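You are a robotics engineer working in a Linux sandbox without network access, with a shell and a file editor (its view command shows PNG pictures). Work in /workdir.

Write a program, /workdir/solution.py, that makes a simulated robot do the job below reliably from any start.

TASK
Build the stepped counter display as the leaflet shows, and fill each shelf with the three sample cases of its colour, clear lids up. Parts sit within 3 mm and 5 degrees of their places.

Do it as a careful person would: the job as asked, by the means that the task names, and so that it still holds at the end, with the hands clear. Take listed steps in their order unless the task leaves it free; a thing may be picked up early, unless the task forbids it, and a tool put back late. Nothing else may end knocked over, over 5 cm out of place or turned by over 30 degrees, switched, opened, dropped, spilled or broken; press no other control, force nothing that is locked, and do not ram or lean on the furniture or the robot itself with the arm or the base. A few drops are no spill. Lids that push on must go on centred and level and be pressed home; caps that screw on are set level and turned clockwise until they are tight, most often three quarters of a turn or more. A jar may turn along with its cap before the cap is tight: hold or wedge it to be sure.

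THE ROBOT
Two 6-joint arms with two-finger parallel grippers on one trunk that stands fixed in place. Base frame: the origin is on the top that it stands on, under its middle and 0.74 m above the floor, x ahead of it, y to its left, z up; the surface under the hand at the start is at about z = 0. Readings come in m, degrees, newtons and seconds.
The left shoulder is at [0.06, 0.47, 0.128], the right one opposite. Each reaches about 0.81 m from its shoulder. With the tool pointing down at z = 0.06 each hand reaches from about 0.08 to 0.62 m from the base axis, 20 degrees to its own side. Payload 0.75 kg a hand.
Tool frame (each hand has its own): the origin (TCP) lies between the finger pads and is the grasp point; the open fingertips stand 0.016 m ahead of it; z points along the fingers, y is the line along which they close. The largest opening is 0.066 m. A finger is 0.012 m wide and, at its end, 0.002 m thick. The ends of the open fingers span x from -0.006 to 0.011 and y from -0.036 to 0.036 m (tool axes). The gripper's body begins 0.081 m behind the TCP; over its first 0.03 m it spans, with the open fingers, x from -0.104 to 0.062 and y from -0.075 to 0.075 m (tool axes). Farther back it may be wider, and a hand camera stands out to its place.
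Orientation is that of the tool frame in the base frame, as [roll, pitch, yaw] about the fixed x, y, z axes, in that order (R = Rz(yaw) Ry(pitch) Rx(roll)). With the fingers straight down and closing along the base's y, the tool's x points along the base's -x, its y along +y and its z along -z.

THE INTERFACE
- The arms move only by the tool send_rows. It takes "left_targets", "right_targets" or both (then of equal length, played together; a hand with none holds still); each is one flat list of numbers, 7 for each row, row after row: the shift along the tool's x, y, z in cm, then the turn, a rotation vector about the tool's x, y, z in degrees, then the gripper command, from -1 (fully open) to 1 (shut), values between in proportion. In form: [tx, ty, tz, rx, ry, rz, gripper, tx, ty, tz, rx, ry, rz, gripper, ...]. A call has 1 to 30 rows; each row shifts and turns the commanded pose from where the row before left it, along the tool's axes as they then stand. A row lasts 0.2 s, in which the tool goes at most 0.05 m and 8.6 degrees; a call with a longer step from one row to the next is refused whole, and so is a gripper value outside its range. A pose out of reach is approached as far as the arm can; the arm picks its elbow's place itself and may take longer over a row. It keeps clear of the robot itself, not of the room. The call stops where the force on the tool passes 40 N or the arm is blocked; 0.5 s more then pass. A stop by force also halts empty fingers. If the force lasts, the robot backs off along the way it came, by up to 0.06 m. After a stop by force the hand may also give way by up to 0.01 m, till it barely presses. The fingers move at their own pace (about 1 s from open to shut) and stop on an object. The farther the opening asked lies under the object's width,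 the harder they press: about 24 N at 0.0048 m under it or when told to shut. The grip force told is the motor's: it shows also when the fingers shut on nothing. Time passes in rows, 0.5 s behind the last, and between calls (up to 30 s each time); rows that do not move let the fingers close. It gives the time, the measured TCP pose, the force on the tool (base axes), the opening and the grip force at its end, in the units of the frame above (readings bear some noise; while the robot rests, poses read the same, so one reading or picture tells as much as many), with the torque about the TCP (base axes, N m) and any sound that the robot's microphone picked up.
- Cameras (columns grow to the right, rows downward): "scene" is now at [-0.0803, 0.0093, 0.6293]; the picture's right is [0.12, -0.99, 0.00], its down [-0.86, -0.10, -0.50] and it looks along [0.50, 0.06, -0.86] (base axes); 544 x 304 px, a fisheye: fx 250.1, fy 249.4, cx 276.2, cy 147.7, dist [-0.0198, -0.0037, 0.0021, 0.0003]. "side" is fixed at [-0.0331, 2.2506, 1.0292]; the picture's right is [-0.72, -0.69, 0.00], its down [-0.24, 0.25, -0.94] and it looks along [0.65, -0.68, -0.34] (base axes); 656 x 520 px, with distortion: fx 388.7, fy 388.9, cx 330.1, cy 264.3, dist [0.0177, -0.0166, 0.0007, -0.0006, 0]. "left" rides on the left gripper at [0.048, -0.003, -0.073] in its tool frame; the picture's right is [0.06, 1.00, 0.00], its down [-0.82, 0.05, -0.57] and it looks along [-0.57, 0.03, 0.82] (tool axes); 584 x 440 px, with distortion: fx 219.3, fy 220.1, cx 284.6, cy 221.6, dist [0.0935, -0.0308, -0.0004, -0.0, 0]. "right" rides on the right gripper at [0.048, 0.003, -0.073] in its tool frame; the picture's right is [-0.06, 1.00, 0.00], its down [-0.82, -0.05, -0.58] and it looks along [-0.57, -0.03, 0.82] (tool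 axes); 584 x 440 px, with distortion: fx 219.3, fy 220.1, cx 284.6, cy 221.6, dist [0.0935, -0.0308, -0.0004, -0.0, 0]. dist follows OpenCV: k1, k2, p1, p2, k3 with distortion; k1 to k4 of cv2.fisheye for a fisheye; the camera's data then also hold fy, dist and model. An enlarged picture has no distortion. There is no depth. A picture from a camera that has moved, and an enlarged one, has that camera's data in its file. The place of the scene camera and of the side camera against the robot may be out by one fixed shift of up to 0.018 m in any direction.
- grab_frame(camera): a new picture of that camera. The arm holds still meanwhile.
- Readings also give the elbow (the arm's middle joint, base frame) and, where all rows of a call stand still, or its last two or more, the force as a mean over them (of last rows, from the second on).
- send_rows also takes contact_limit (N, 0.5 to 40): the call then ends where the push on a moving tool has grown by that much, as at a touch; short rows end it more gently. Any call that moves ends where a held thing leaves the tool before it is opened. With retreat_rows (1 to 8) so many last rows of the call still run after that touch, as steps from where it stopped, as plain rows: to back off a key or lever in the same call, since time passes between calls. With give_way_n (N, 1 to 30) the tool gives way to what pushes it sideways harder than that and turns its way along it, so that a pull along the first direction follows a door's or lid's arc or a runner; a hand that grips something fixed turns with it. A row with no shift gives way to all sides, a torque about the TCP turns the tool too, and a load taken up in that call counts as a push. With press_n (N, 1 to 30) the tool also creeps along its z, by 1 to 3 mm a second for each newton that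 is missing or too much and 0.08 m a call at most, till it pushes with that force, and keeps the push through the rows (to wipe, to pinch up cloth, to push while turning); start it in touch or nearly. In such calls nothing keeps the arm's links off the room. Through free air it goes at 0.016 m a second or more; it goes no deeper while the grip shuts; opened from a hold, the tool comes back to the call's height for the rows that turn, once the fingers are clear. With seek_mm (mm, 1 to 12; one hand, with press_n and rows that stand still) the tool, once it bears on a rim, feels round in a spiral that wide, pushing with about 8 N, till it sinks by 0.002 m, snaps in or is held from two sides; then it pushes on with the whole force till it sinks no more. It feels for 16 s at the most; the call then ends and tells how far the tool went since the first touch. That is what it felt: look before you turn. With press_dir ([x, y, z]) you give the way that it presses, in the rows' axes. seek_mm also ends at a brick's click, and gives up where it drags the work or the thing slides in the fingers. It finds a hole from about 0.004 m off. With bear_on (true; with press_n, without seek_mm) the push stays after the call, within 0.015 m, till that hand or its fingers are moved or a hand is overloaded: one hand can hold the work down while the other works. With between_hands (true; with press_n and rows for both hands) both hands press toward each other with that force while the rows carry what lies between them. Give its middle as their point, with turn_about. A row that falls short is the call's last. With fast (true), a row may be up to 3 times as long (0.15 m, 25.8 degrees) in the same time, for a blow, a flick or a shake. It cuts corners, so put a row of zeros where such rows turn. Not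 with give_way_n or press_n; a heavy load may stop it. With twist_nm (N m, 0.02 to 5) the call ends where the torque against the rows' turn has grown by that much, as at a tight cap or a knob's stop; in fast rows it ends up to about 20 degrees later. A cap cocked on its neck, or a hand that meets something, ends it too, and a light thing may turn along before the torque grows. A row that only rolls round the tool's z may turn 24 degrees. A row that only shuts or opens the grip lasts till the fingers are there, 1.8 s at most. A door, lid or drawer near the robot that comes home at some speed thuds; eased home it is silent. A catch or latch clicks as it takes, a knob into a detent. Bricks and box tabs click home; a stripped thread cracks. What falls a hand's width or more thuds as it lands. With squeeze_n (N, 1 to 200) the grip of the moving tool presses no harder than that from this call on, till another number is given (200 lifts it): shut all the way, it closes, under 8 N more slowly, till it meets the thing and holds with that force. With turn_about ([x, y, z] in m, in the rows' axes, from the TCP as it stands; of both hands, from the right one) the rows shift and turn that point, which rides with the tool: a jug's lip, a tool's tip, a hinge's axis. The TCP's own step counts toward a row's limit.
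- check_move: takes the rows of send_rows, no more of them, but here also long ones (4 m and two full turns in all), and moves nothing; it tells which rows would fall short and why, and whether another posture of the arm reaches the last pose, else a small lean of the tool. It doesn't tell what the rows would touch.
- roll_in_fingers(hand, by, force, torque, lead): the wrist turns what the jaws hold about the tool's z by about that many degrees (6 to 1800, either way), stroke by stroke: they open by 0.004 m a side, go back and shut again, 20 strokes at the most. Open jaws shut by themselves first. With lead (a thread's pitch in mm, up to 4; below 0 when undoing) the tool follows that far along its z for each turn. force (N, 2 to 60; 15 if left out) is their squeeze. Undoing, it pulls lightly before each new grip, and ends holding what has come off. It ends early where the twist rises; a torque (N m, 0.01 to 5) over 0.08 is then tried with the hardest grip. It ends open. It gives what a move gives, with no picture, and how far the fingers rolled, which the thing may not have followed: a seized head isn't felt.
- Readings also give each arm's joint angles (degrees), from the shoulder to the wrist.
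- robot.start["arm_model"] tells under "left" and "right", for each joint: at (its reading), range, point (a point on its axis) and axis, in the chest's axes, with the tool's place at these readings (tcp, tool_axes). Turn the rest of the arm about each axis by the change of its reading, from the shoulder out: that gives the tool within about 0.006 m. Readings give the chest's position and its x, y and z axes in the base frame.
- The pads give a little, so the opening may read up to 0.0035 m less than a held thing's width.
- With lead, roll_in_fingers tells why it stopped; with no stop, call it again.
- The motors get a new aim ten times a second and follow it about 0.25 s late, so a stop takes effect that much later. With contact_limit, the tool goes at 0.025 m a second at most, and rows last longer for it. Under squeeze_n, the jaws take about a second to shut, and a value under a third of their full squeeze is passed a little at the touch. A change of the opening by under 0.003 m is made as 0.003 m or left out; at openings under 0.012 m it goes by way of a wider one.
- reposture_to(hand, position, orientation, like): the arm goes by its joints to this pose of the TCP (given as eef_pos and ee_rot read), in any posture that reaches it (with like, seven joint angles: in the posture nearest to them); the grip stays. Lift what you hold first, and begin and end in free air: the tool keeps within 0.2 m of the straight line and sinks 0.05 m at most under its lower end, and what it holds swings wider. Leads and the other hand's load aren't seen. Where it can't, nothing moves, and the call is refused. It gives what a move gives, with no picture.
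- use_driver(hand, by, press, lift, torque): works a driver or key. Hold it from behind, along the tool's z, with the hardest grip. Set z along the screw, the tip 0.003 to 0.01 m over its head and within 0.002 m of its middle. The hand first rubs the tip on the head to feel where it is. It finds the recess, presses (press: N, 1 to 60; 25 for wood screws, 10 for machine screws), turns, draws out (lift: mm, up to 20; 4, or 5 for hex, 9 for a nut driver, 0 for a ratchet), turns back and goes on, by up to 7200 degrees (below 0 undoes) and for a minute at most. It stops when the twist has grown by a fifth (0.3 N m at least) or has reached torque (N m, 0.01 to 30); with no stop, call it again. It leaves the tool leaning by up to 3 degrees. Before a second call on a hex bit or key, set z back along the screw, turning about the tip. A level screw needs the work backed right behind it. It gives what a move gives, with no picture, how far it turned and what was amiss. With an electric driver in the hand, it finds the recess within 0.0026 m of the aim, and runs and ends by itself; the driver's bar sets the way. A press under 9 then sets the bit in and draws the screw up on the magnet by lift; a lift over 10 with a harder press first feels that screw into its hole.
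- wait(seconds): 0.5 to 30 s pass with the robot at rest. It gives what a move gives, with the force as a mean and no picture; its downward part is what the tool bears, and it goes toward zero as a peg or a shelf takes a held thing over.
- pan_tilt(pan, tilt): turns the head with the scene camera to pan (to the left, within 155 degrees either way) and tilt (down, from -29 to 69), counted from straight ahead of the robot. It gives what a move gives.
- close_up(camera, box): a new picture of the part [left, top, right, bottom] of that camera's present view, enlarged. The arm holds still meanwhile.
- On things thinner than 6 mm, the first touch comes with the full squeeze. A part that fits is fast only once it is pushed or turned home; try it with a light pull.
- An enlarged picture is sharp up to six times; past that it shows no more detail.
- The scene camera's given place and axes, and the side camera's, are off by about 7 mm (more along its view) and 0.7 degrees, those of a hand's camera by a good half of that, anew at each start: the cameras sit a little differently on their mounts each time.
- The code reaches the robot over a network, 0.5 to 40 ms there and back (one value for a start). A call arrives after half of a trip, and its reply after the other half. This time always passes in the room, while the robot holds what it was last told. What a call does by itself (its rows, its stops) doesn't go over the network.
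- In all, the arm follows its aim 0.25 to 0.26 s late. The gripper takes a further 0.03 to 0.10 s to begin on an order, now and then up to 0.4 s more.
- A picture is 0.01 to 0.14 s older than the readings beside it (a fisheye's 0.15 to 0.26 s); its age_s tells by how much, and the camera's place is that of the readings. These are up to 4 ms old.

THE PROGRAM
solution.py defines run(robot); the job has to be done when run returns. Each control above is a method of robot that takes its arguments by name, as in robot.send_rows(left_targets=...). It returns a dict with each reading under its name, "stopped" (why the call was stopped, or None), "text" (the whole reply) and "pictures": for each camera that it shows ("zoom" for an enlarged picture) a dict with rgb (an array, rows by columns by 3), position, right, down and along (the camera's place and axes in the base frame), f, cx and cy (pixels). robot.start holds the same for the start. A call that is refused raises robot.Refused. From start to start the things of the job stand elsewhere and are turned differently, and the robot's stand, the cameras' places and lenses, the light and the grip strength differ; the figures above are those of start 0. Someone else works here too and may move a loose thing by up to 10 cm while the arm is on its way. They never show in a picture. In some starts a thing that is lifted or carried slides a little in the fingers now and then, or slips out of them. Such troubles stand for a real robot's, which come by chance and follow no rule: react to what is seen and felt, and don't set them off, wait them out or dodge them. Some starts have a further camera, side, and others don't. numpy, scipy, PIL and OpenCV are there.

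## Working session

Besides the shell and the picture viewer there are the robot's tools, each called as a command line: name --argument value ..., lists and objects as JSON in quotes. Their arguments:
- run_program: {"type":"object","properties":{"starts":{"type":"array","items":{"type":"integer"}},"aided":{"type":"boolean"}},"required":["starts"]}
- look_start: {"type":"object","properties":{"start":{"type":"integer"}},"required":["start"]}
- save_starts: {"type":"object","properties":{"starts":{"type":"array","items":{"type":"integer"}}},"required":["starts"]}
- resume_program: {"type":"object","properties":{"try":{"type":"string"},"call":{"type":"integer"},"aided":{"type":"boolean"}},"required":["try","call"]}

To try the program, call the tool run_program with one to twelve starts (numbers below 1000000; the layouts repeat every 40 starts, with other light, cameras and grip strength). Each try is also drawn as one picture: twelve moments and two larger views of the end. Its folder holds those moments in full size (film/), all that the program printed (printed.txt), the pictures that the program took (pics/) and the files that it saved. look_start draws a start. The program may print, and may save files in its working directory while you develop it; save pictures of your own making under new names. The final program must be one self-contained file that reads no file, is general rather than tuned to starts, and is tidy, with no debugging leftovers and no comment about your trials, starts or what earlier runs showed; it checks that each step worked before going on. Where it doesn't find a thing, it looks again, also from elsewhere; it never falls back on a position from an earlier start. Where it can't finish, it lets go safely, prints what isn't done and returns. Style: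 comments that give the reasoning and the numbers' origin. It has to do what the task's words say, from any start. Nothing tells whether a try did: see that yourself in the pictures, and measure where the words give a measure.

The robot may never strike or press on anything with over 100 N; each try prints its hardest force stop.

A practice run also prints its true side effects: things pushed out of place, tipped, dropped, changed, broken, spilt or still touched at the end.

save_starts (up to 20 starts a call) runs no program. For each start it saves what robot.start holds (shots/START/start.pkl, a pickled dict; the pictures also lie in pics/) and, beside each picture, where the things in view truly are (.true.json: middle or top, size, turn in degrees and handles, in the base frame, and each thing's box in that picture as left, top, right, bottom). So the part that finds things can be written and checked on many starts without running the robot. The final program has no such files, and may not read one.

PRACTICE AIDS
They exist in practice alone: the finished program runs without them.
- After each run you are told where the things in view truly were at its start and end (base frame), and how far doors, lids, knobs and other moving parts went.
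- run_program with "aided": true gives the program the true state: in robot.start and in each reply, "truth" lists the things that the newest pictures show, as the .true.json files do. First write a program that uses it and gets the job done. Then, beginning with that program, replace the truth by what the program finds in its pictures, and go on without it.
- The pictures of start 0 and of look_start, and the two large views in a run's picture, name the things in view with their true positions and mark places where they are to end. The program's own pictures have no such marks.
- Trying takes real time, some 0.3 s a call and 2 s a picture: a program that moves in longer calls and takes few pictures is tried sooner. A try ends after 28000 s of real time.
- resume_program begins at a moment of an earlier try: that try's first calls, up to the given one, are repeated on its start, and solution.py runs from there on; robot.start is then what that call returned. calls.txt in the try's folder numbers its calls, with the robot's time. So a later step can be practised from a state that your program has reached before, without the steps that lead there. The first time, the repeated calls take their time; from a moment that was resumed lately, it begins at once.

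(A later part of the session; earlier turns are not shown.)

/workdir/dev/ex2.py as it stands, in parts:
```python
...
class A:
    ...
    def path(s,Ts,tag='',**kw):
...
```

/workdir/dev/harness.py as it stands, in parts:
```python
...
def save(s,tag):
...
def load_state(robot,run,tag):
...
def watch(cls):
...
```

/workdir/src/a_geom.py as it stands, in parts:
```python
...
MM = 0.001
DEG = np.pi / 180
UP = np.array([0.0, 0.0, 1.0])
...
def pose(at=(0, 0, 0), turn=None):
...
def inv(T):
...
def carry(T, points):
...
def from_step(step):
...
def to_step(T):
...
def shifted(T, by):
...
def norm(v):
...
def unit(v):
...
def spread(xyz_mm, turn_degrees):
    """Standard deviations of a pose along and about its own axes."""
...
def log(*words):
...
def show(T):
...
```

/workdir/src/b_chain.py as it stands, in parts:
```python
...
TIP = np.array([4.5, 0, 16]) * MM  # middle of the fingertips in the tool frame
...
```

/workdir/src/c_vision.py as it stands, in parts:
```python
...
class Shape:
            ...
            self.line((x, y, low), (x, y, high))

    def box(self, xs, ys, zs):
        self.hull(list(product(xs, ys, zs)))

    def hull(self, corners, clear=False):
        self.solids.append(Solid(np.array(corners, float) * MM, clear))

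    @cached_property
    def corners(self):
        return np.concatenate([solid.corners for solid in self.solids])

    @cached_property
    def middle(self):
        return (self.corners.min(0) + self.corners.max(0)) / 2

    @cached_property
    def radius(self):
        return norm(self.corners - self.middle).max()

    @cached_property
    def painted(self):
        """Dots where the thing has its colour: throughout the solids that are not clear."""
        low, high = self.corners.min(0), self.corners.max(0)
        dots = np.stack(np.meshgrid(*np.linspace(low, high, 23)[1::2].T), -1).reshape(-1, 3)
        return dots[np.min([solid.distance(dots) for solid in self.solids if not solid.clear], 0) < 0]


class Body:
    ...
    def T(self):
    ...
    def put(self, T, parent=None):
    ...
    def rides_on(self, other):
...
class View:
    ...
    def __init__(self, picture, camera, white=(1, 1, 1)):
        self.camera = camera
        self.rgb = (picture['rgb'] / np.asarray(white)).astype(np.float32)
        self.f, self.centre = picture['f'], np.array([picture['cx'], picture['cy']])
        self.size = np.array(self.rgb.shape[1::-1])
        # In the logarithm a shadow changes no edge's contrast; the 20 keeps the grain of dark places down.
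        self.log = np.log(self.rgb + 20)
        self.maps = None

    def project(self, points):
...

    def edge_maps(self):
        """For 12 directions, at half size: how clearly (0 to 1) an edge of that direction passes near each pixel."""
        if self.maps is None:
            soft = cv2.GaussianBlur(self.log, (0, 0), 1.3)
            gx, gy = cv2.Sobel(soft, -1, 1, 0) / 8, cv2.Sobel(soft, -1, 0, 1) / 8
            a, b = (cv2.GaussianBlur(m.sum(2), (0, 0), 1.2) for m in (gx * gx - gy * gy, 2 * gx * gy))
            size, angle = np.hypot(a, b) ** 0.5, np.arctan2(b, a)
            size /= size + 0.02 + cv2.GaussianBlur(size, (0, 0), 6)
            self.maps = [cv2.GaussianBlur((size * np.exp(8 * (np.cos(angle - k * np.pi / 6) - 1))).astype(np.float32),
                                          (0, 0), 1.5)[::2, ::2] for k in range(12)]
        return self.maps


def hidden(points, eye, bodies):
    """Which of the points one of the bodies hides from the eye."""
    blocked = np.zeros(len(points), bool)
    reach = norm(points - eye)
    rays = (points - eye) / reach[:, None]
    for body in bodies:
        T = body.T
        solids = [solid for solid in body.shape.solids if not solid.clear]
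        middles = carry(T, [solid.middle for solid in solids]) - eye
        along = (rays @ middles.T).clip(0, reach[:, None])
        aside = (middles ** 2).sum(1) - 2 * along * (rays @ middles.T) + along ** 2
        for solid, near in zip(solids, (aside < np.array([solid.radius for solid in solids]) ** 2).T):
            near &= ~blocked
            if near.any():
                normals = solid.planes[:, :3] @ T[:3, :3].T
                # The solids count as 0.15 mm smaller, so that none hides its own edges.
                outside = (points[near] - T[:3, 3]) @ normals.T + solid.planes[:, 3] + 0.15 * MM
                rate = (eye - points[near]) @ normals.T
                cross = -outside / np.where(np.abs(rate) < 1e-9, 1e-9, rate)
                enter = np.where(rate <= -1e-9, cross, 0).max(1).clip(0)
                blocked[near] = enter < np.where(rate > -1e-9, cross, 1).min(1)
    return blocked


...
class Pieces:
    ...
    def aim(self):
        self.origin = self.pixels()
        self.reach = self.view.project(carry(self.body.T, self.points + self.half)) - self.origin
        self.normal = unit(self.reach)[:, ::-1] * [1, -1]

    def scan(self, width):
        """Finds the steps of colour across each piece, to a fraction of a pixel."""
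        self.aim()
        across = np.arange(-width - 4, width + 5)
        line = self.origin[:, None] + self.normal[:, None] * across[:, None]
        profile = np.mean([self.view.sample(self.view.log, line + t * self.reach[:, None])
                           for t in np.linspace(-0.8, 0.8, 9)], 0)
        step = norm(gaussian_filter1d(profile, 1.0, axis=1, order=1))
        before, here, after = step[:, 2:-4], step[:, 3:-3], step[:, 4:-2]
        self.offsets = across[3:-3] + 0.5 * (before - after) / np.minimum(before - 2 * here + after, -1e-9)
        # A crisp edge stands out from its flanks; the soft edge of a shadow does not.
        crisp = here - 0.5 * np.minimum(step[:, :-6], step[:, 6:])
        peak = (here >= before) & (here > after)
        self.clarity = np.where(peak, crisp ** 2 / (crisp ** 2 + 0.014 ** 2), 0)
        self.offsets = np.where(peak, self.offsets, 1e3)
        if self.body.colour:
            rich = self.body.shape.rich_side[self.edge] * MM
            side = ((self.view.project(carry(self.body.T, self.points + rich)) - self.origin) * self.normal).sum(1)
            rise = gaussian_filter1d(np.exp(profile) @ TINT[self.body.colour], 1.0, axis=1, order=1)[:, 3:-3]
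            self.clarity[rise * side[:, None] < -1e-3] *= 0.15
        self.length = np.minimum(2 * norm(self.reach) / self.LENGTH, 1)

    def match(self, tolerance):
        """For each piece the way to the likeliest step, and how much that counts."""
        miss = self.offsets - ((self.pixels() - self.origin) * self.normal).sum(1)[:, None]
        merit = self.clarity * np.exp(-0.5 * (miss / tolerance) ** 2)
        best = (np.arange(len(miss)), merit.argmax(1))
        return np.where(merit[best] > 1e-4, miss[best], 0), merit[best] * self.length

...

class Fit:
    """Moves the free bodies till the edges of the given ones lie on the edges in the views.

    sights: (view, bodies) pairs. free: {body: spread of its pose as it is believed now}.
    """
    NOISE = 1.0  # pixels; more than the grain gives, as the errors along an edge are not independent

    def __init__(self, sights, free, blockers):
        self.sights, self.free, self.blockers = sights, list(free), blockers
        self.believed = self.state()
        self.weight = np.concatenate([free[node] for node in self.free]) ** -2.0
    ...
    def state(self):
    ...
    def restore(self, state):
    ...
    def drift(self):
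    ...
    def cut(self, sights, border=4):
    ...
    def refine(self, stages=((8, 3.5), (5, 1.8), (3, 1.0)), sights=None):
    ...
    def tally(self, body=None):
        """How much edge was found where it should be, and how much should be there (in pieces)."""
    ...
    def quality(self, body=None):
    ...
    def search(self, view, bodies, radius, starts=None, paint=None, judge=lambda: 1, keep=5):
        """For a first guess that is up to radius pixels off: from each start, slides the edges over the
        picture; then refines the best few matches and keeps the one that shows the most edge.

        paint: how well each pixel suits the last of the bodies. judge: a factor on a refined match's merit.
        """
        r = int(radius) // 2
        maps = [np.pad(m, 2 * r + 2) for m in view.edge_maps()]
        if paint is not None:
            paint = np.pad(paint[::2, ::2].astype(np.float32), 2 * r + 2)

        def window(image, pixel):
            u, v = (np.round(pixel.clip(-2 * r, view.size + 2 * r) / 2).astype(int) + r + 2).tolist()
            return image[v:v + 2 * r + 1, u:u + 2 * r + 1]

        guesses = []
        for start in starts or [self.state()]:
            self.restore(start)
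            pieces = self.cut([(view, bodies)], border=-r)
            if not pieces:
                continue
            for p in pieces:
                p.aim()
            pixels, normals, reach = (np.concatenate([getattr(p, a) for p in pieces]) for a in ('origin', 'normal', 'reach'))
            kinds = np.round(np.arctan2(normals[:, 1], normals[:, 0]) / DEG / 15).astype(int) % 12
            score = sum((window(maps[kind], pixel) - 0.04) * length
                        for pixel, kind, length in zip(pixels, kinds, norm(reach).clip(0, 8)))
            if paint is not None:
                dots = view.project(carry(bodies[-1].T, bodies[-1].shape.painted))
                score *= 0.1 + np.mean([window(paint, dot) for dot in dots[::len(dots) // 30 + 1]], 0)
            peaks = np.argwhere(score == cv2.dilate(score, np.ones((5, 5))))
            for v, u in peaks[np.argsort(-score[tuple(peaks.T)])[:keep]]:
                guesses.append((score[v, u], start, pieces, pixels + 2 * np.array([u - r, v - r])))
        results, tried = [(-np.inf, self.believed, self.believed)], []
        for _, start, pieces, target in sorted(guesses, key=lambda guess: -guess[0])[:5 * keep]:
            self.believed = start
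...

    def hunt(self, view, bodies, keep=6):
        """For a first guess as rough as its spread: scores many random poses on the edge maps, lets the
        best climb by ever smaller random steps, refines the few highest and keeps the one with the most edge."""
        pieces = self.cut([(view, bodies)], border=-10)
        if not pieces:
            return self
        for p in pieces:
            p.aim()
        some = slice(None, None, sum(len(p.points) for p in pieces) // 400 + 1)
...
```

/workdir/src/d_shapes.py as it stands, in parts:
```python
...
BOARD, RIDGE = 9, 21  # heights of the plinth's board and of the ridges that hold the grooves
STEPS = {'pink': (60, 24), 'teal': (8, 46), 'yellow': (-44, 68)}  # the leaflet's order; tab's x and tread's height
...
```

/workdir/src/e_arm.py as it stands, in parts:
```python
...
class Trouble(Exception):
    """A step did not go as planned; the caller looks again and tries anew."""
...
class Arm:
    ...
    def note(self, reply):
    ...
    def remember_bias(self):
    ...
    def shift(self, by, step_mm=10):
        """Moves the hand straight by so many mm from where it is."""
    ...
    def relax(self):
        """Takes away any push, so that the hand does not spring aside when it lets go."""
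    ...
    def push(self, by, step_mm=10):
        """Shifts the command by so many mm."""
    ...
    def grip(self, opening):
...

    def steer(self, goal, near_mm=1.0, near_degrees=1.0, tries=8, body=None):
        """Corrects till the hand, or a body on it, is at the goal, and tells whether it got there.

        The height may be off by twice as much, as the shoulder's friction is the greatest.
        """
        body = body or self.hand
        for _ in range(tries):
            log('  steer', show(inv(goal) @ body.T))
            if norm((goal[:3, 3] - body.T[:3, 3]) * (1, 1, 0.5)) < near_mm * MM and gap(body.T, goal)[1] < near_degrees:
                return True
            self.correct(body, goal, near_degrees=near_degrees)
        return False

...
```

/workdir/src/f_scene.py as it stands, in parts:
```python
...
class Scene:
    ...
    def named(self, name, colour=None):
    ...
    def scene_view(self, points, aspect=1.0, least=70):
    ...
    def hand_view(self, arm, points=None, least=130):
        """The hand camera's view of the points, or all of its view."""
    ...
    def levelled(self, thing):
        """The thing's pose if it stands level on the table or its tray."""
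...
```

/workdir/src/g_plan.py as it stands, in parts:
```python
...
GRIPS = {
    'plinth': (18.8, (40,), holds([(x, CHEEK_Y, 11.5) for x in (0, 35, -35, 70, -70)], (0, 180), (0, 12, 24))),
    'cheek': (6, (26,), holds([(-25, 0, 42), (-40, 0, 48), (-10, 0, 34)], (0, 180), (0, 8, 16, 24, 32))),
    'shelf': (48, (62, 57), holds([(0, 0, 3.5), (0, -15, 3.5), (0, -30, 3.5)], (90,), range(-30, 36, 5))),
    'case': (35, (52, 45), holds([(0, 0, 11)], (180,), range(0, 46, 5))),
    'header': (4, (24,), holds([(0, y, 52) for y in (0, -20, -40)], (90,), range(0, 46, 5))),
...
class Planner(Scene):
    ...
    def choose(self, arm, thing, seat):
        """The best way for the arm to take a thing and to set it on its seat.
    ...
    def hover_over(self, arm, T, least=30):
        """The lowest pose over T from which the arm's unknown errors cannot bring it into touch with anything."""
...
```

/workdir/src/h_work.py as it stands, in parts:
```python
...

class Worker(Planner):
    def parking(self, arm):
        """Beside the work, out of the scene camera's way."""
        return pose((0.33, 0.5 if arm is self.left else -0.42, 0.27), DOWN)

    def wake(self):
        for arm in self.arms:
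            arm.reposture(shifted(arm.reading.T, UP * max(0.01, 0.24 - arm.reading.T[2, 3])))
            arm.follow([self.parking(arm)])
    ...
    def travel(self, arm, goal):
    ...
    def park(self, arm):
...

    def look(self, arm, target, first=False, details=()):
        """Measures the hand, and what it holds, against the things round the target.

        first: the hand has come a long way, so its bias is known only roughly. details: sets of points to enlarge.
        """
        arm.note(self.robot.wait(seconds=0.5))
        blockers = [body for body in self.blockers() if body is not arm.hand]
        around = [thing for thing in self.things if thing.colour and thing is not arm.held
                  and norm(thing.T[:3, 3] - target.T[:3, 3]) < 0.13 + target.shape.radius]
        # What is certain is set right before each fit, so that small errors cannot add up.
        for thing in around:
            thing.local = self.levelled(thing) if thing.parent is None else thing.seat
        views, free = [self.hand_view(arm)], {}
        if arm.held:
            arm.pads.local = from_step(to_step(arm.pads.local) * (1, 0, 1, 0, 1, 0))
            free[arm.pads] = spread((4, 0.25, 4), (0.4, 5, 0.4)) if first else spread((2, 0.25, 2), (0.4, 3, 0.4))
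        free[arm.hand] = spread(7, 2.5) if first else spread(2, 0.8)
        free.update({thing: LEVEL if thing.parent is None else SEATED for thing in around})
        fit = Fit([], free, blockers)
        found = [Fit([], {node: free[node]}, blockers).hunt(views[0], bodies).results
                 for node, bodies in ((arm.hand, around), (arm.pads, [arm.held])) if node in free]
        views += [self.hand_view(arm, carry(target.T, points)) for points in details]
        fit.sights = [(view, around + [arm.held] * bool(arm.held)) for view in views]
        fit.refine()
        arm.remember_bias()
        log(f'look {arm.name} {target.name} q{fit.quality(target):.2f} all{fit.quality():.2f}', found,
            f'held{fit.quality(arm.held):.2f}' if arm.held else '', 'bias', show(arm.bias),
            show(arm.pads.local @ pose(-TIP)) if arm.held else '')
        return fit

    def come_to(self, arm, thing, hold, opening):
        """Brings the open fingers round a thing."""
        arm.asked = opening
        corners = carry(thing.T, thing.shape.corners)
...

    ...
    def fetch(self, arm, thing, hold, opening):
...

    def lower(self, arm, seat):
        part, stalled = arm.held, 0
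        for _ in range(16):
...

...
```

```bash
cd /workdir && python3 - <<'E'
p='/workdir/src/c_vision.py'; t=open(p).read()
a=t.index("    def hunt(")
t=t[:a]+'''    def hunt(self, keep=6):
        """For a first guess as rough as its spread: scores many random poses on the edge maps, lets the
        best climb by ever smaller random steps, refines the few highest and keeps the one with the most edge."""
        pieces = self.cut(self.sights, border=-10)
        self.results = []
        if not pieces:
            return self
        thinning = sum(len(p.points) for p in pieces) // 400 + 1
        scorers = [p.scorer(self.free, thinning) for p in pieces]
        slopes = np.concatenate([p.slopes(self.free) for p in pieces])
        stiffness = np.einsum('nij,nik->jk', slopes, slopes) / len(slopes)
        random, count = np.random.default_rng(0), len(self.weight)
        steps = np.zeros((1, count))
        # Pixels that a step moves the edges by, blur of the maps, tries from each pose, poses kept.
        for stride, blur, tries, kept in ((999, 3, 16000, 150), (5, 2, 40, 100), (3, 1, 40, 60), (2, 0, 40, 40), (1, 0, 40, 40)):
            scatter = np.linalg.inv(np.diag(self.weight) + stiffness / stride ** 2)
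            moves = np.r_[random.multivariate_normal(np.zeros(count), scatter, tries - 1), np.zeros((1, count))]
            tried = (steps[:, None] + moves).reshape(-1, count)
            scores = sum(score(tried, blur) for score in scorers) - 0.3 * tried ** 2 @ self.weight
            best = scores.reshape(-1, tries).argmax(1) + tries * np.arange(len(steps)) if len(steps) > 1 else np.arange(tries)
            steps = tried[best[np.argsort(-scores[best])[:kept]]]
        start, chosen, results = self.state(), [], []
        for step in steps:
            if len(chosen) < keep and all((step - other) @ stiffness @ (step - other) > 6 for other in chosen):
                chosen.append(step)
                self.restore([local @ from_step(s) for local, s in zip(start, step.reshape(-1, 6))])
                found, expected = self.refine(((6, 2.5), (4, 1.3))).tally()
                results.append((found - 0.2 * expected - 0.5 * self.weight @ self.drift() ** 2, self.state()))
        self.results = [round(float(r[0])) for r in results]
        self.restore(max(results, key=lambda result: result[0])[1])
        return self
'''
t=t.replace('''

class Fit:''','''
    def scorer(self, free, thinning):
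        """A function that tells, for many steps of the free poses at once, about how many pieces would lie on an edge."""
        self.aim()
        view = self.view
        points, motions, kinds, lengths = (column[::thinning] for column in (*self.motions(free), self.kind, self.length))

        def score(steps, blur):
            maps = view.blurred_maps(blur)
            x, y, z = np.moveaxis(np.float32(points[..., None]) + np.float32(motions) @ np.float32(steps.T), 1, 0)
            scale = np.float32(view.f / 2) / np.maximum(z, 0.01)
            u, v = ((a * scale + np.float32(centre / 2 + 1.5)).astype(np.int32).clip(0, size - 1)
                    for a, centre, size in zip((x, y), view.centre, maps.shape[:0:-1]))
            return 3 * thinning * lengths @ maps[kinds[:, None], v, u]  # the maps are about a third on an edge
        return score


class Fit:''')
t=t.replace("""        self.normal = unit(self.reach)[:, ::-1] * [1, -1]
""","""        self.normal = unit(self.reach)[:, ::-1] * [1, -1]
        self.kind = np.round(np.arctan2(*self.normal.T[::-1]) / DEG / 15).astype(int) % 12  # which edge map it is on
        self.length = np.minimum(2 * norm(self.reach) / self.LENGTH, 1)
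""").replace("""        self.length = np.minimum(2 * norm(self.reach) / self.LENGTH, 1)

    def match""","""
    def match""")
t=t.replace("""            pixels, normals, reach = (np.concatenate([getattr(p, a) for p in pieces]) for a in ('origin', 'normal', 'reach'))
            kinds = np.round(np.arctan2(normals[:, 1], normals[:, 0]) / DEG / 15).astype(int) % 12
            score = sum((window(maps[kind], pixel) - 0.04) * length
                        for pixel, kind, length in zip(pixels, kinds, norm(reach).clip(0, 8)))
""","""            pixels, kinds, lengths = (np.concatenate([getattr(p, a) for p in pieces]) for a in ('origin', 'kind', 'length'))
            score = sum((window(maps[kind], pixel) - 0.04) * length for pixel, kind, length in zip(pixels, kinds, lengths))
""")
t=t.replace("        self.maps = None\n","        self.blurred = {}\n")
a=t.index("    def edge_maps(self):"); b=t.index("def hidden(")
t=t[:a]+'''    @cached_property
    def edge_maps(self):
        """For 12 directions, at half size: how clearly (0 to 1) an edge of that direction passes near each pixel."""
        soft = cv2.GaussianBlur(self.log, (0, 0), 1.3)
        gx, gy = cv2.Sobel(soft, -1, 1, 0) / 8, cv2.Sobel(soft, -1, 0, 1) / 8
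        a, b = (cv2.GaussianBlur(m.sum(2), (0, 0), 1.2) for m in (gx * gx - gy * gy, 2 * gx * gy))
        size, angle = np.hypot(a, b) ** 0.5, np.arctan2(b, a)
        size /= size + 0.02 + cv2.GaussianBlur(size, (0, 0), 6)
        return [cv2.GaussianBlur(np.float32(size * np.exp(8 * (np.cos(angle - k * np.pi / 6) - 1))), (0, 0), 1.5)[::2, ::2]
                for k in range(12)]

    def blurred_maps(self, blur):
        """The edge maps blurred by so many of their pixels, inside a rim of zeros."""
        if blur not in self.blurred:
            self.blurred[blur] = np.array([np.pad(cv2.GaussianBlur(m, (0, 0), blur + 0.1) * (1 + blur / 2), 1)
                                           for m in self.edge_maps])
        return self.blurred[blur]


'''+t[b:]
t=t.replace("view.edge_maps()","view.edge_maps")
open(p,'w').write(t)

p='/workdir/src/h_work.py'; t=open(p).read()
a=t.index("    def look("); b=t.index("    def come_to(")
t=t[:a]+'''    def look(self, arm, target, first=False, site=None, loose=None):
        """Measures the hand, and what it holds, against the things round the target.

        first: the hand has come a long way, so its bias is known only roughly. site: points on the display
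        that both cameras enlarge; the scene camera sees them from the side, which the hand's camera cannot.
        loose: a part just let go, which may sit askew.
        """
        arm.note(self.robot.wait(seconds=0.5))
        blockers = [body for body in self.blockers() if body is not arm.hand]
        held = [arm.held] if arm.held else []
        around = [thing for thing in self.things if thing.colour and thing not in held + [loose]
                  and norm(thing.T[:3, 3] - target.T[:3, 3]) < 0.13 + target.shape.radius]
        free = {arm.hand: spread(7, 2.5) if first else spread(2, 0.8)}
        # What is certain is set right before each fit, so that small errors cannot add up.
        for thing in around:
            thing.local = self.levelled(thing) if thing.parent is None else thing.seat
            free[thing] = LEVEL if thing.parent is None else SEATED
        if held:
            arm.pads.local = from_step(to_step(arm.pads.local) * (1, 0, 1, 0, 1, 0))
            free[arm.pads] = spread((4, 0.25, 4), (0.4, 5, 0.4)) if first else spread((2, 0.25, 2), (0.4, 3, 0.4))
        if loose:
            free[loose] = spread(2, 3)
        own, others, found = [self.hand_view(arm)], [], []

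        def hunt(node, doubt, *sights):
            found.append(Fit([(view, bodies) for views, bodies in sights for view in views], {node: doubt}, blockers).hunt().results)

        if site is not None:
            plinth = self.named('plinth')[0]
            others = [self.scene_view(site, least=90)]
            around = [thing for thing in around if thing.rides_on(plinth)]
            hunt(plinth, spread((4, 4, 0.2), (0.05, 0.05, 1.5)), (others, around))
        if held:
            hunt(arm.pads, free[arm.pads], (own, held))
        hunt(arm.hand, free[arm.hand], (own, around), (others, held))
        if site is not None:
            own.append(self.hand_view(arm, site))
        if loose:
            hunt(loose, free[loose], (own + others, [loose]))
        fit = Fit([(view, around + held + [loose] * bool(loose)) for view in own + others], free, blockers).refine()
        arm.remember_bias()
        log(f'look {arm.name} {target.name} q{fit.quality(target):.2f} all{fit.quality():.2f}', found,
            f'held{fit.quality(arm.held):.2f}' if arm.held else '', 'bias', show(arm.bias),
            show(arm.pads.local @ pose(-TIP)) if arm.held else '')
        return fit

'''+t[b:]
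a=t.index("    def lower(")
t=t[:a]+'''    def lower(self, arm, aim):
        """Lets the held part down toward the aim till it is there or rests on something. Tells how high it is."""
        part, stalled = arm.held, 0
        height = (part.T[2, 3] - aim[2, 3]) / MM
        track = []
        # The shoulder sticks and slips, so the hand may stand still for 4 mm of command; 7 mm push with 3 N.
        while stalled < 7 and height > 0.8:
            miss = (aim[:3, 3] - part.T[:3, 3]) * (1, 1, 0) / MM
            arm.push(0.7 * unit(miss) * max(norm(miss) - 0.3, 0) * (stalled < 4) - 2 * UP)
            sunk = height - (part.T[2, 3] - aim[2, 3]) / MM
            stalled, height = max(0, stalled + 1.8 - sunk), height - sunk
            track.append(show(inv(aim) @ part.T)[:3])
        log('  lower', *track)
        return height

    def insert(self, arm, base, seat):
        """Sets the held part on its seat, given in the frame of the base."""
        part, depth = arm.held, DEPTHS[arm.held.name]

        def aim(height=0):
            return shifted(base.T @ seat, UP * height * MM)

        def look(first=False):
            self.look(arm, base, first, np.r_[carry(aim(), part.shape.corners), carry(part.T, part.shape.corners)])
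            log('  seen', show(inv(aim()) @ part.T))

        self.travel(arm, self.hover_over(arm, aim() @ inv(part.T) @ arm.hand.T))
        look(True)
        for attempt in range(6):
            arm.steer(aim(depth + 9), 1.5, 0.5, 4, body=part)
            look()
            arm.steer(aim(depth + 6), 0.5, 0.6, 4, body=part, upright=0.15)
            height = self.lower(arm, aim())
            look()
            if (carry(part.T, part.shape.corners) - carry(aim(), part.shape.corners))[:, 2].max() < (depth - 3) * MM:
                return
            arm.shift((0, 0, depth + 12 - height), 6)
        raise Trouble(f'the {part.name} does not go in')

    def let_go(self, arm, base, seat):
        part = arm.held
        arm.relax()
        arm.grip(GRIPS[part.name][0] + 10)
        part.put(base.T @ seat, base)
        part.seat, arm.held = seat, None
        arm.shift((0, 0, 25))
        self.look(arm, base, False, carry(part.T, part.shape.corners), part)
        log('PLACED', part.name, part.colour, show(inv(seat) @ part.local))
'''
t=t.replace("class Worker(Planner):","DEPTHS = {'cheek': RIDGE - BOARD, 'shelf': 10, 'case': 6, 'header': 20}  # mm from first touch to home\n\n\nclass Worker(Planner):")
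open(p,'w').write(t)
p='/workdir/src/e_arm.py'; t=open(p).read()
t=t.replace("tries=8, body=None):","tries=8, body=None, upright=0.5):").replace("* (1, 1, 0.5))","* (1, 1, upright))")
t=t.replace("The height may be off by twice as much, as the shoulder's friction is the greatest.","A miss in height counts less (upright), as the shoulder's friction is the greatest.")
open(p,'w').write(t)
E
cat > solution.py <<'E'
import sys; sys.path.insert(0,'/workdir/dev')
from harness import *
from h_work import *
watch(Worker)
sh=lambda c:pose((STEPS[c][0]*MM,0,(BOARD+STEPS[c][1])*MM))
@guarded
def run(robot):
    s=load_state(robot,28,'turned'); P=s.named('plinth')[0]
    for col in STEPS:
        b=s.named('shelf',col)[0]; m,hold,op,T=s.choose(s.right,b,P.T@sh(col)); L=inv(P.T)@T; log(col,m,show(hold),op)
        s.fetch(s.right,b,hold,op); save(s,col)
        s.insert(s.right,P,L); s.let_go(s.right,P,L)
    s.park(s.right); save(s,'shelves')
E
```

```text
(no output)
```

resume_program --try "runs/028_start1" --call 185

```text
start 1: the program ran to its end; ended at 393 s after 173 calls; force stops 0; side effects: none; picture: runs/032_start1/film.png
truly, at the start (base frame, m): display plinth middle [0.498, -0.008, 0.011], turned 84.0 degrees; stepped cheek middle [0.48, 0.187, 0.055], turned 90.0 degrees; stepped cheek middle [0.48, 0.235, 0.055], turned 90.0 degrees; display shelf middle [0.508, -0.296, 0.009], turned 80.0 degrees; sample case middle [0.48, 0.345, 0.013], turned 83.0 degrees; sample case middle [0.555, 0.285, 0.013], turned 83.0 degrees; sample case middle [0.384, 0.284, 0.013], turned -45.0 degrees; display shelf middle [0.435, -0.283, 0.009], turned 80.0 degrees; sample case middle [0.563, 0.419, 0.013], turned -130.0 degrees; sample case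 middle [0.31, 0.346, 0.009], turned 131.0 degrees; sample case middle [0.48, 0.285, 0.013], turned 98.0 degrees; display shelf middle [0.581, -0.31, 0.009], turned 80.0 degrees; sample case middle [0.405, 0.345, 0.013], turned 98.0 degrees; sample case middle [0.423, 0.418, 0.013], turned -31.0 degrees; sample case middle [0.555, 0.345, 0.013], turned 88.0 degrees; header sign middle [0.374, -0.272, 0.042], turned 80.0 degrees
truly, at the end (base frame, m): display plinth middle [0.408, 0.005, 0.011], turned -128.0 degrees; stepped cheek middle [0.462, 0.074, 0.06], turned -128.0 degrees; stepped cheek middle [0.354, -0.065, 0.06], turned -128.0 degrees; display shelf middle [0.361, 0.042, 0.038], turned -128.0 degrees; sample case middle [0.48, 0.345, 0.013], turned 83.0 degrees; sample case middle [0.555, 0.285, 0.013], turned 83.0 degrees; sample case middle [0.384, 0.284, 0.013], turned -45.0 degrees; display shelf middle [0.401, 0.01, 0.06], turned -128.0 degrees; sample case middle [0.563, 0.419, 0.013], turned -130.0 degrees; sample case middle [0.31, 0.346, 0.009], turned 131.0 degrees; sample case middle [0.48, 0.285, 0.013], turned 98.0 degrees; display shelf middle [0.443, -0.023, 0.082], turned 52.0 degrees; sample case middle [0.405, 0.345, 0.013], turned 98.0 degrees; sample case middle [0.423, 0.418, 0.013], turned -31.0 degrees; sample case middle [0.555, 0.345, 0.013], turned 88.0 degrees; header sign middle [0.374, -0.272, 0.042], turned 80.0 degrees
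```

```bash
cd /workdir && grep -v "steer" runs/032*/log.txt | cut -c1-250
```

```text
pink 0.3234624149513994 [0.0, -25.5, 19.5, -127.3, 127.3, 0.0] 62
   ov 1 after call 186
look right shelf q0.87 all0.91 [[208]]  bias [6.2, 9.4, -0.9, 0.9, 0.0, -0.1] 
   ov 2 after call 190
look right shelf q0.89 all0.93 [[219]]  bias [6.0, 9.1, -1.0, 0.9, 0.0, -0.1] 
at shelf [-0.1, 0.5, -1.0, -0.0, -0.2, 0.0]
opening 47.300000000000004
lifted 47.300000000000004 [514.9, -284.9, 38.4, 0.3, -0.5, 169.8]
STATE pink call 199
   ov 3 after call 201
look right plinth q0.65 all0.74 [[120], [96], [112, 113, 104]] held0.80 bias [4.6, 11.3, -2.5, 0.6, 0.8, 0.2] [-0.3, 0.1, 0.1, -0.1, -0.0, -0.3]
  seen [-6.0, -5.8, 39.2, -0.4, 0.0, 1.5]
   ov 4 after call 208
look right plinth q0.65 all0.73 [[108], [95], [105]] held0.78 bias [3.3, 11.0, -0.6, 0.4, 1.2, 0.1] [-0.3, 0.0, 0.1, -0.0, -0.1, -0.3]
  seen [-1.4, -1.5, 19.0, -0.6, 0.2, -0.3]
  lower [0.7, 0.0, 16.6] [0.7, 0.9, 16.6] [0.9, 0.8, 13.7] [0.7, -0.1, 10.2] [0.7, 0.9, 9.9] [0.6, 1.2, 9.5] [-0.6, -0.5, 4.0] [-0.4, -1.1, 1.4] [-0.4, -0.6, 1.3] [-0.3, -0.4, 1.2] [-0.2, -0.1, 1.2] [-0.4, 0.5, 1.2] [-0.4, 1.1, 1.2]
   ov 5 after call 228
look right plinth q0.65 all0.73 [[83], [96], [100]] held0.79 bias [3.9, 11.2, -1.2, 0.1, 0.7, 0.1] [-0.5, 0.1, 0.2, -0.2, 0.5, -0.2]
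  seen [-0.1, 1.1, 0.3, -0.1, -0.3, -0.0]
   ov 6 after call 235
look right plinth q0.68 all0.78 [[113], [54, 54], [273]]  bias [3.8, 11.6, -1.0, -0.1, 0.6, 0.1] 
PLACED shelf pink [-0.2, -0.4, 0.5, -0.3, -0.3, -0.1]
teal 0.29597500726298964 [0.0, -25.5, 19.5, -127.3, 127.3, 0.0] 57
   ov 7 after call 241
look right shelf q0.89 all0.93 [[124, 125, 125, 115, 115, 115]]  bias [6.6, 8.9, -0.5, 0.9, 0.3, -0.1] 
   ov 8 after call 246
look right shelf q0.90 all0.90 [[115, 114]]  bias [6.6, 9.3, -0.7, 0.9, 0.1, -0.2] 
at shelf [0.6, -0.1, -0.2, -0.2, 0.3, 0.1]
opening 47.300000000000004
lifted 47.300000000000004 [443.7, -271.8, 39.2, -0.3, -0.4, 170.0]
STATE teal call 254
   ov 9 after call 256
look right plinth q0.73 all0.84 [[254], [104], [161, 163]] held0.86 bias [4.5, 11.3, -2.3, 0.8, 0.8, 0.4] [-0.0, -0.0, -0.2, 0.1, 0.4, -0.1]
  seen [1.2, -6.8, 41.5, -0.3, 0.1, -0.1]
   ov 10 after call 262
look right plinth q0.70 all0.84 [[251], [104], [148, 148]] held0.87 bias [4.7, 11.4, -2.2, 0.7, 0.8, 0.3] [0.0, 0.1, -0.1, 0.1, 0.4, -0.1]
  seen [0.9, 0.2, 19.9, 0.1, 0.1, -0.1]
  lower [-0.5, -0.3, 13.8] [-0.6, 0.6, 14.0] [-0.4, 1.9, 13.5] [-0.5, 1.0, 9.6] [-0.3, 0.2, 6.0] [-0.2, -0.5, 2.0] [-0.4, 0.0, 2.0] [-0.2, 0.1, 0.5]
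   ov 11 after call 278
look right plinth q0.68 all0.82 [[252], [103], [158]] held0.89 bias [4.7, 11.5, -2.3, 0.6, 0.8, 0.2] [-0.0, 0.1, -0.0, 0.1, 0.6, -0.1]
  seen [-0.3, 0.0, 0.2, -0.1, 0.0, -0.1]
   ov 12 after call 285
look right plinth q0.69 all0.84 [[250], [97, 97], [304]]  bias [4.9, 11.4, -1.9, 0.7, 0.8, 0.4] 
PLACED shelf teal [-0.3, -0.1, -0.2, 0.0, 0.1, -0.1]
yellow 0.25807972562788434 [0.0, 26.9, 19.8, 124.7, 124.7, -5.4] 62
   ov 13 after call 290
look right shelf q0.88 all0.88 [[86, 86, 82]]  bias [7.1, 12.2, -0.5, 1.0, 0.1, -0.2] 
   ov 14 after call 297
look right shelf q0.85 all0.85 [[83]]  bias [7.4, 12.2, -0.4, 1.1, 0.3, -0.1] 
at shelf [0.7, 1.6, 2.1, -0.5, -0.0, -0.3]
opening 47.4
lifted 47.4 [586.8, -298.2, 37.0, 0.6, -0.4, 170.4]
STATE yellow call 307
   ov 15 after call 308
look right plinth q0.73 all0.88 [[276], [91], [135, 136, 136, 136]] held0.85 bias [5.6, 11.6, -2.3, 1.0, 1.0, 0.4] [-0.5, 0.0, 0.1, 0.3, 0.0, 0.5]
  seen [-0.2, -1.2, 50.1, -0.3, 0.2, -0.2]
   ov 16 after call 313
look right plinth q0.67 all0.87 [[275], [90], [142]] held0.84 bias [5.4, 11.6, -2.0, 0.9, 0.9, 0.3] [-0.5, 0.1, 0.0, 0.4, 0.1, 0.5]
  seen [-0.1, -0.6, 20.9, 0.3, 0.3, -0.4]
  lower [-0.3, 1.3, 10.2] [0.1, -0.0, 10.5] [-0.1, -0.9, 10.9] [-0.1, -0.9, 10.0]
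   ov 17 after call 325
look right plinth q0.70 all0.86 [[287], [87], [157]] held0.83 bias [4.6, 11.7, -1.4, 0.8, 0.7, 0.2] [-0.5, -0.1, -0.1, 0.3, 0.2, 0.5]
  seen [-0.1, -0.9, 10.5, 0.1, -0.0, -0.3]
   ov 18 after call 330
look right plinth q0.63 all0.87 [[270], [90], [142, 142]] held0.83 bias [5.2, 11.5, -2.1, 1.0, 0.9, 0.3] [-0.5, 0.1, 0.0, 0.5, 0.1, 0.5]
  seen [-0.2, -0.8, 20.4, 0.1, -0.2, -0.3]
  lower [-0.2, -0.2, 13.4] [-0.2, -0.2, 11.8] [-0.2, 0.0, 9.2] [-0.2, -0.5, 9.3] [-0.2, -0.4, 7.3] [-0.1, -0.4, 5.2] [-0.0, -0.2, 3.4] [-0.2, 0.4, 1.1] [0.1, 0.0, -0.4]
   ov 19 after call 346
look right plinth q0.68 all0.86 [[286], [89], [168]] held0.84 bias [4.8, 11.3, -1.4, 0.8, 0.8, 0.2] [-0.5, 0.1, 0.1, 0.3, 0.1, 0.5]
  seen [-0.2, -0.0, -0.1, 0.0, -0.2, -0.2]
   ov 20 after call 353
look right plinth q0.73 all0.88 [[292], [94], [302]]  bias [4.7, 11.4, -1.2, 0.8, 0.8, 0.3] 
PLACED shelf yellow [-0.2, -0.0, -0.1, 0.0, -0.1, -0.2]
STATE shelves call 358
```

```bash
cd /workdir && cat > solution.py <<'E'
import sys; sys.path.insert(0,'/workdir/dev')
from harness import *
from h_work import *
watch(Worker)
@guarded
def run(robot):
    s=load_state(robot,32,'shelves'); P=s.named('plinth')[0]
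    for col in list(STEPS)[:1]:
        S=s.named('shelf',col)[0]
        for b,y in zip(s.named('case',col),(54,-54,0)):
            m,hold,op,T=s.choose(s.left,b,S.T@pose((0,y*MM,POCKET_FLOOR*MM))); L=inv(S.T)@T; log(col,m,show(hold),op)
            s.fetch(s.left,b,hold,op); save(s,col+str(y))
            s.insert(s.left,S,L); s.let_go(s.left,S,L)
    s.park(s.left); save(s,'cases')
E
```

```text
(no output)
```

resume_program --try "runs/032_start1" --call 358

```text
start 1: the program ran to its end; ended at 503 s after 133 calls; force stops 0; side effects: show case pink is still touched; picture: runs/033_start1/film.png
truly, at the start (base frame, m): display plinth middle [0.498, -0.008, 0.011], turned 84.0 degrees; stepped cheek middle [0.48, 0.187, 0.055], turned 90.0 degrees; stepped cheek middle [0.48, 0.235, 0.055], turned 90.0 degrees; display shelf middle [0.508, -0.296, 0.009], turned 80.0 degrees; sample case middle [0.48, 0.345, 0.013], turned 83.0 degrees; sample case middle [0.555, 0.285, 0.013], turned 83.0 degrees; sample case middle [0.384, 0.284, 0.013], turned -45.0 degrees; display shelf middle [0.435, -0.283, 0.009], turned 80.0 degrees; sample case middle [0.563, 0.419, 0.013], turned -130.0 degrees; sample case middle [0.31, 0.346, 0.009], turned 131.0 degrees; sample case middle [0.48, 0.285, 0.013], turned 98.0 degrees; display shelf middle [0.581, -0.31, 0.009], turned 80.0 degrees; sample case middle [0.405, 0.345, 0.013], turned 98.0 degrees; sample case middle [0.423, 0.418, 0.013], turned -31.0 degrees; sample case middle [0.555, 0.345, 0.013], turned 88.0 degrees; header sign middle [0.374, -0.272, 0.042], turned 80.0 degrees
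truly, at the end (base frame, m): display plinth middle [0.408, 0.004, 0.011], turned -128.0 degrees; stepped cheek middle [0.463, 0.073, 0.06], turned -128.0 degrees; stepped cheek middle [0.354, -0.065, 0.06], turned -128.0 degrees; display shelf middle [0.362, 0.041, 0.038], turned -128.0 degrees; sample case middle [0.48, 0.345, 0.013], turned 83.0 degrees; sample case middle [0.555, 0.285, 0.013], turned 83.0 degrees; sample case middle [0.396, 0.082, 0.048], turned 52.0 degrees; display shelf middle [0.402, 0.009, 0.06], turned -128.0 degrees; sample case middle [0.563, 0.419, 0.013], turned -130.0 degrees; sample case middle [0.31, 0.346, 0.009], turned 131.0 degrees; sample case middle [0.48, 0.285, 0.013], turned 98.0 degrees; display shelf middle [0.443, -0.023, 0.082], turned 52.0 degrees; sample case middle [0.405, 0.345, 0.013], turned 98.0 degrees; sample case middle [0.423, 0.418, 0.013], turned -31.0 degrees; sample case middle [0.555, 0.345, 0.013], turned 88.0 degrees; header sign middle [0.374, -0.272, 0.042], turned 80.0 degrees
, 0.5, 1)], step_mm=step_mm)
    ~~~~~~~~~~~^^^^^^^^^^^^^^^^^^^^^^^^^^^^^^^^^^^^^^^^^^^^^^^^^^^^^^^^^^^^^^^^^^^^^^^^^^^^^^^^^^^^^^^^^^^^^^
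  File "/workdir/src/e_arm.py", line 93, in follow
    self.swing(stops or [q - self.lag(q)], step_mm)
    ~~~~~~~~~~^^^^^^^^^^^^^^^^^^^^^^^^^^^^^^^^^^^^^
  File "/workdir/src/e_arm.py", line 140, in swing
    self.play(poses)
    ~~~~~~~~~^^^^^^^
  File "/workdir/src/e_arm.py", line 118, in play
    reply = self.robot.send_rows(**{self.name + '_targets': rows})
  File "/workdir/dev/harness.py", line 10, in f
    s.n+=1; s.last=r=getattr(s.robot,name)(**k)
                     ~~~~~~~~~~~~~~~~~~~~~^^^^^
           ~~~~~~~~~~~~^^
Refused: row 1 steps farther than a row can; nothing moved
```

```bash
cd /workdir; grep -v "steer" runs/033*/log.txt | cut -c1-250
```

```text
pink 1.0 [-4.5, 0.0, 27.0, -180.0, 0.0, 0.0] 52
   ov 1 after call 360
look left case q0.51 all0.57 [[55, 47, 47, 41, 46]]  bias [1.6, 9.0, -1.9, -2.0, 1.2, 3.8] 
   ov 2 after call 365
look left case q0.48 all0.60 [[64]]  bias [1.6, 9.1, -2.4, -1.6, 1.0, 3.8] 
at case [0.4, 0.8, -0.4, 0.5, 1.0, -0.5]
opening 33.9
lifted 33.9 [389.6, 293.8, 38.8, 0.0, 0.0, 45.7]
STATE pink54 call 375
   ov 3 after call 376
look left shelf q0.86 all0.75 [[273], [17, 17], [170, 169]] held0.50 bias [4.5, 11.3, -0.3, -2.7, 1.4, 2.8] [1.6, -0.3, 0.6, -0.9, -4.6, 0.5]
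  seen [0.4, 0.3, 50.4, -0.9, 5.0, -0.7]
   ov 4 after call 383
look left shelf q0.82 all0.68 [[261], [13], [168]] held0.36 bias [5.5, 10.3, -0.1, -2.2, 1.4, 3.0] [0.9, -0.2, 0.0, -0.4, -13.4, 0.6]
  seen [-5.8, -0.2, 16.3, 0.5, 8.3, 0.1]
  lower [-0.4, 0.4, 8.6] [0.2, -0.3, 6.4] [0.3, -0.5, 4.3] [0.3, -0.5, 4.2] [-0.1, -0.4, 4.0] [-0.5, -0.1, 3.8] [-1.0, 0.0, 3.7] [-1.2, 0.1, 3.2]
   ov 5 after call 399
look left shelf q0.65 all0.64 [[232], [17], [123]] held0.42 bias [5.0, 10.2, 0.0, -2.2, 1.4, 2.7] [1.0, -0.1, -0.0, -0.2, -13.7, 0.5]
  seen [-1.1, -0.2, 2.5, 0.9, 0.9, -0.4]
   ov 6 after call 408
look left shelf q0.83 all0.68 [[231], [15], [145]] held0.40 bias [5.0, 11.1, -0.2, -2.3, 1.4, 2.6] [2.9, -0.2, 0.1, -0.1, -19.3, 0.7]
  seen [-1.2, -0.4, 15.3, 0.1, 6.1, -0.2]
  lower [0.2, -0.0, 8.3] [-0.2, 0.2, 6.3] [0.2, 0.0, 4.0] [-0.0, 0.1, 3.9] [-0.1, 0.1, 3.9] [-0.2, 0.2, 3.9] [-0.1, 0.2, 3.6] [-0.4, 0.3, 3.5]
   ov 7 after call 422
look left shelf q0.66 all0.62 [[211], [12], [104]] held0.41 bias [5.6, 10.9, -0.2, -2.5, 1.4, 2.2] [4.0, -0.1, -2.5, -0.0, -19.2, 0.5]
  seen [-1.5, -0.3, 5.3, 0.9, 0.6, -0.4]
   ov 8 after call 428
look left shelf q0.77 all0.65 [[209], [10], [115]] held0.40 bias [5.9, 11.7, 0.1, -2.1, 1.3, 2.2] [3.4, -0.3, -1.1, -0.2, -19.1, 0.5]
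  seen [0.3, -0.7, 16.4, -0.7, -0.1, 0.0]
  lower [0.8, 0.4, 5.6] [0.2, 0.2, 5.4] [-0.2, 0.3, 5.3] [-0.5, 0.3, 5.2] [-0.7, 0.3, 5.1]
   ov 9 after call 441
look left shelf q0.75 all0.64 [[204], [10], [109]] held0.41 bias [5.5, 11.1, 0.3, -2.1, 1.2, 2.4] [4.0, -0.2, -3.1, -0.4, -18.8, 0.5]
  seen [-0.3, 0.5, 7.9, -0.3, 0.4, 0.3]
   ov 10 after call 447
look left shelf q0.84 all0.66 [[210], [9], [113]] held0.37 bias [5.8, 11.5, -0.1, -2.2, 1.2, 2.3] [6.3, -0.2, -2.1, -0.3, -22.0, 0.3]
  seen [0.4, 0.5, 13.3, 0.0, 3.0, 0.2]
  lower [2.2, -0.0, 13.0] [1.4, 0.0, 12.0] [1.5, -0.1, 11.8] [0.7, 0.3, 11.3] [1.6, 0.0, 7.0] [1.5, 0.1, 6.9] [1.1, 0.1, 7.1]
   ov 11 after call 462
look left shelf q0.80 all0.64 [[209], [11], [103]] held0.33 bias [5.8, 11.4, 0.1, -2.1, 1.2, 2.2] [6.4, 0.2, -1.4, 0.4, -24.2, 0.4]
  seen [0.3, 0.2, 6.6, 0.9, 4.1, -0.1]
   ov 12 after call 471
look left shelf q0.71 all0.65 [[210], [16], [102]] held0.46 bias [5.7, 11.2, 0.6, -1.9, 1.1, 2.3] [5.2, -0.2, -0.0, -0.6, -18.1, 0.1]
  seen [6.0, 1.0, 17.6, -0.4, -2.7, -0.5]
  lower [-1.4, 0.0, 6.4] [-1.4, 0.2, 5.1] [-1.7, 0.3, 3.8] [-1.8, 0.3, 3.4] [-1.9, 0.3, 3.3] [-2.1, 0.2, 3.2] [-2.2, 0.1, 3.3]
   ov 13 after call 486
look left shelf q0.79 all0.70 [[209], [22], [124]] held0.52 bias [5.1, 10.8, 0.3, -2.0, 1.2, 2.5] [2.0, 0.2, -1.0, 0.1, -10.8, 0.4]
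  seen [-0.2, 0.7, 3.6, 1.0, -7.0, 0.2]
```

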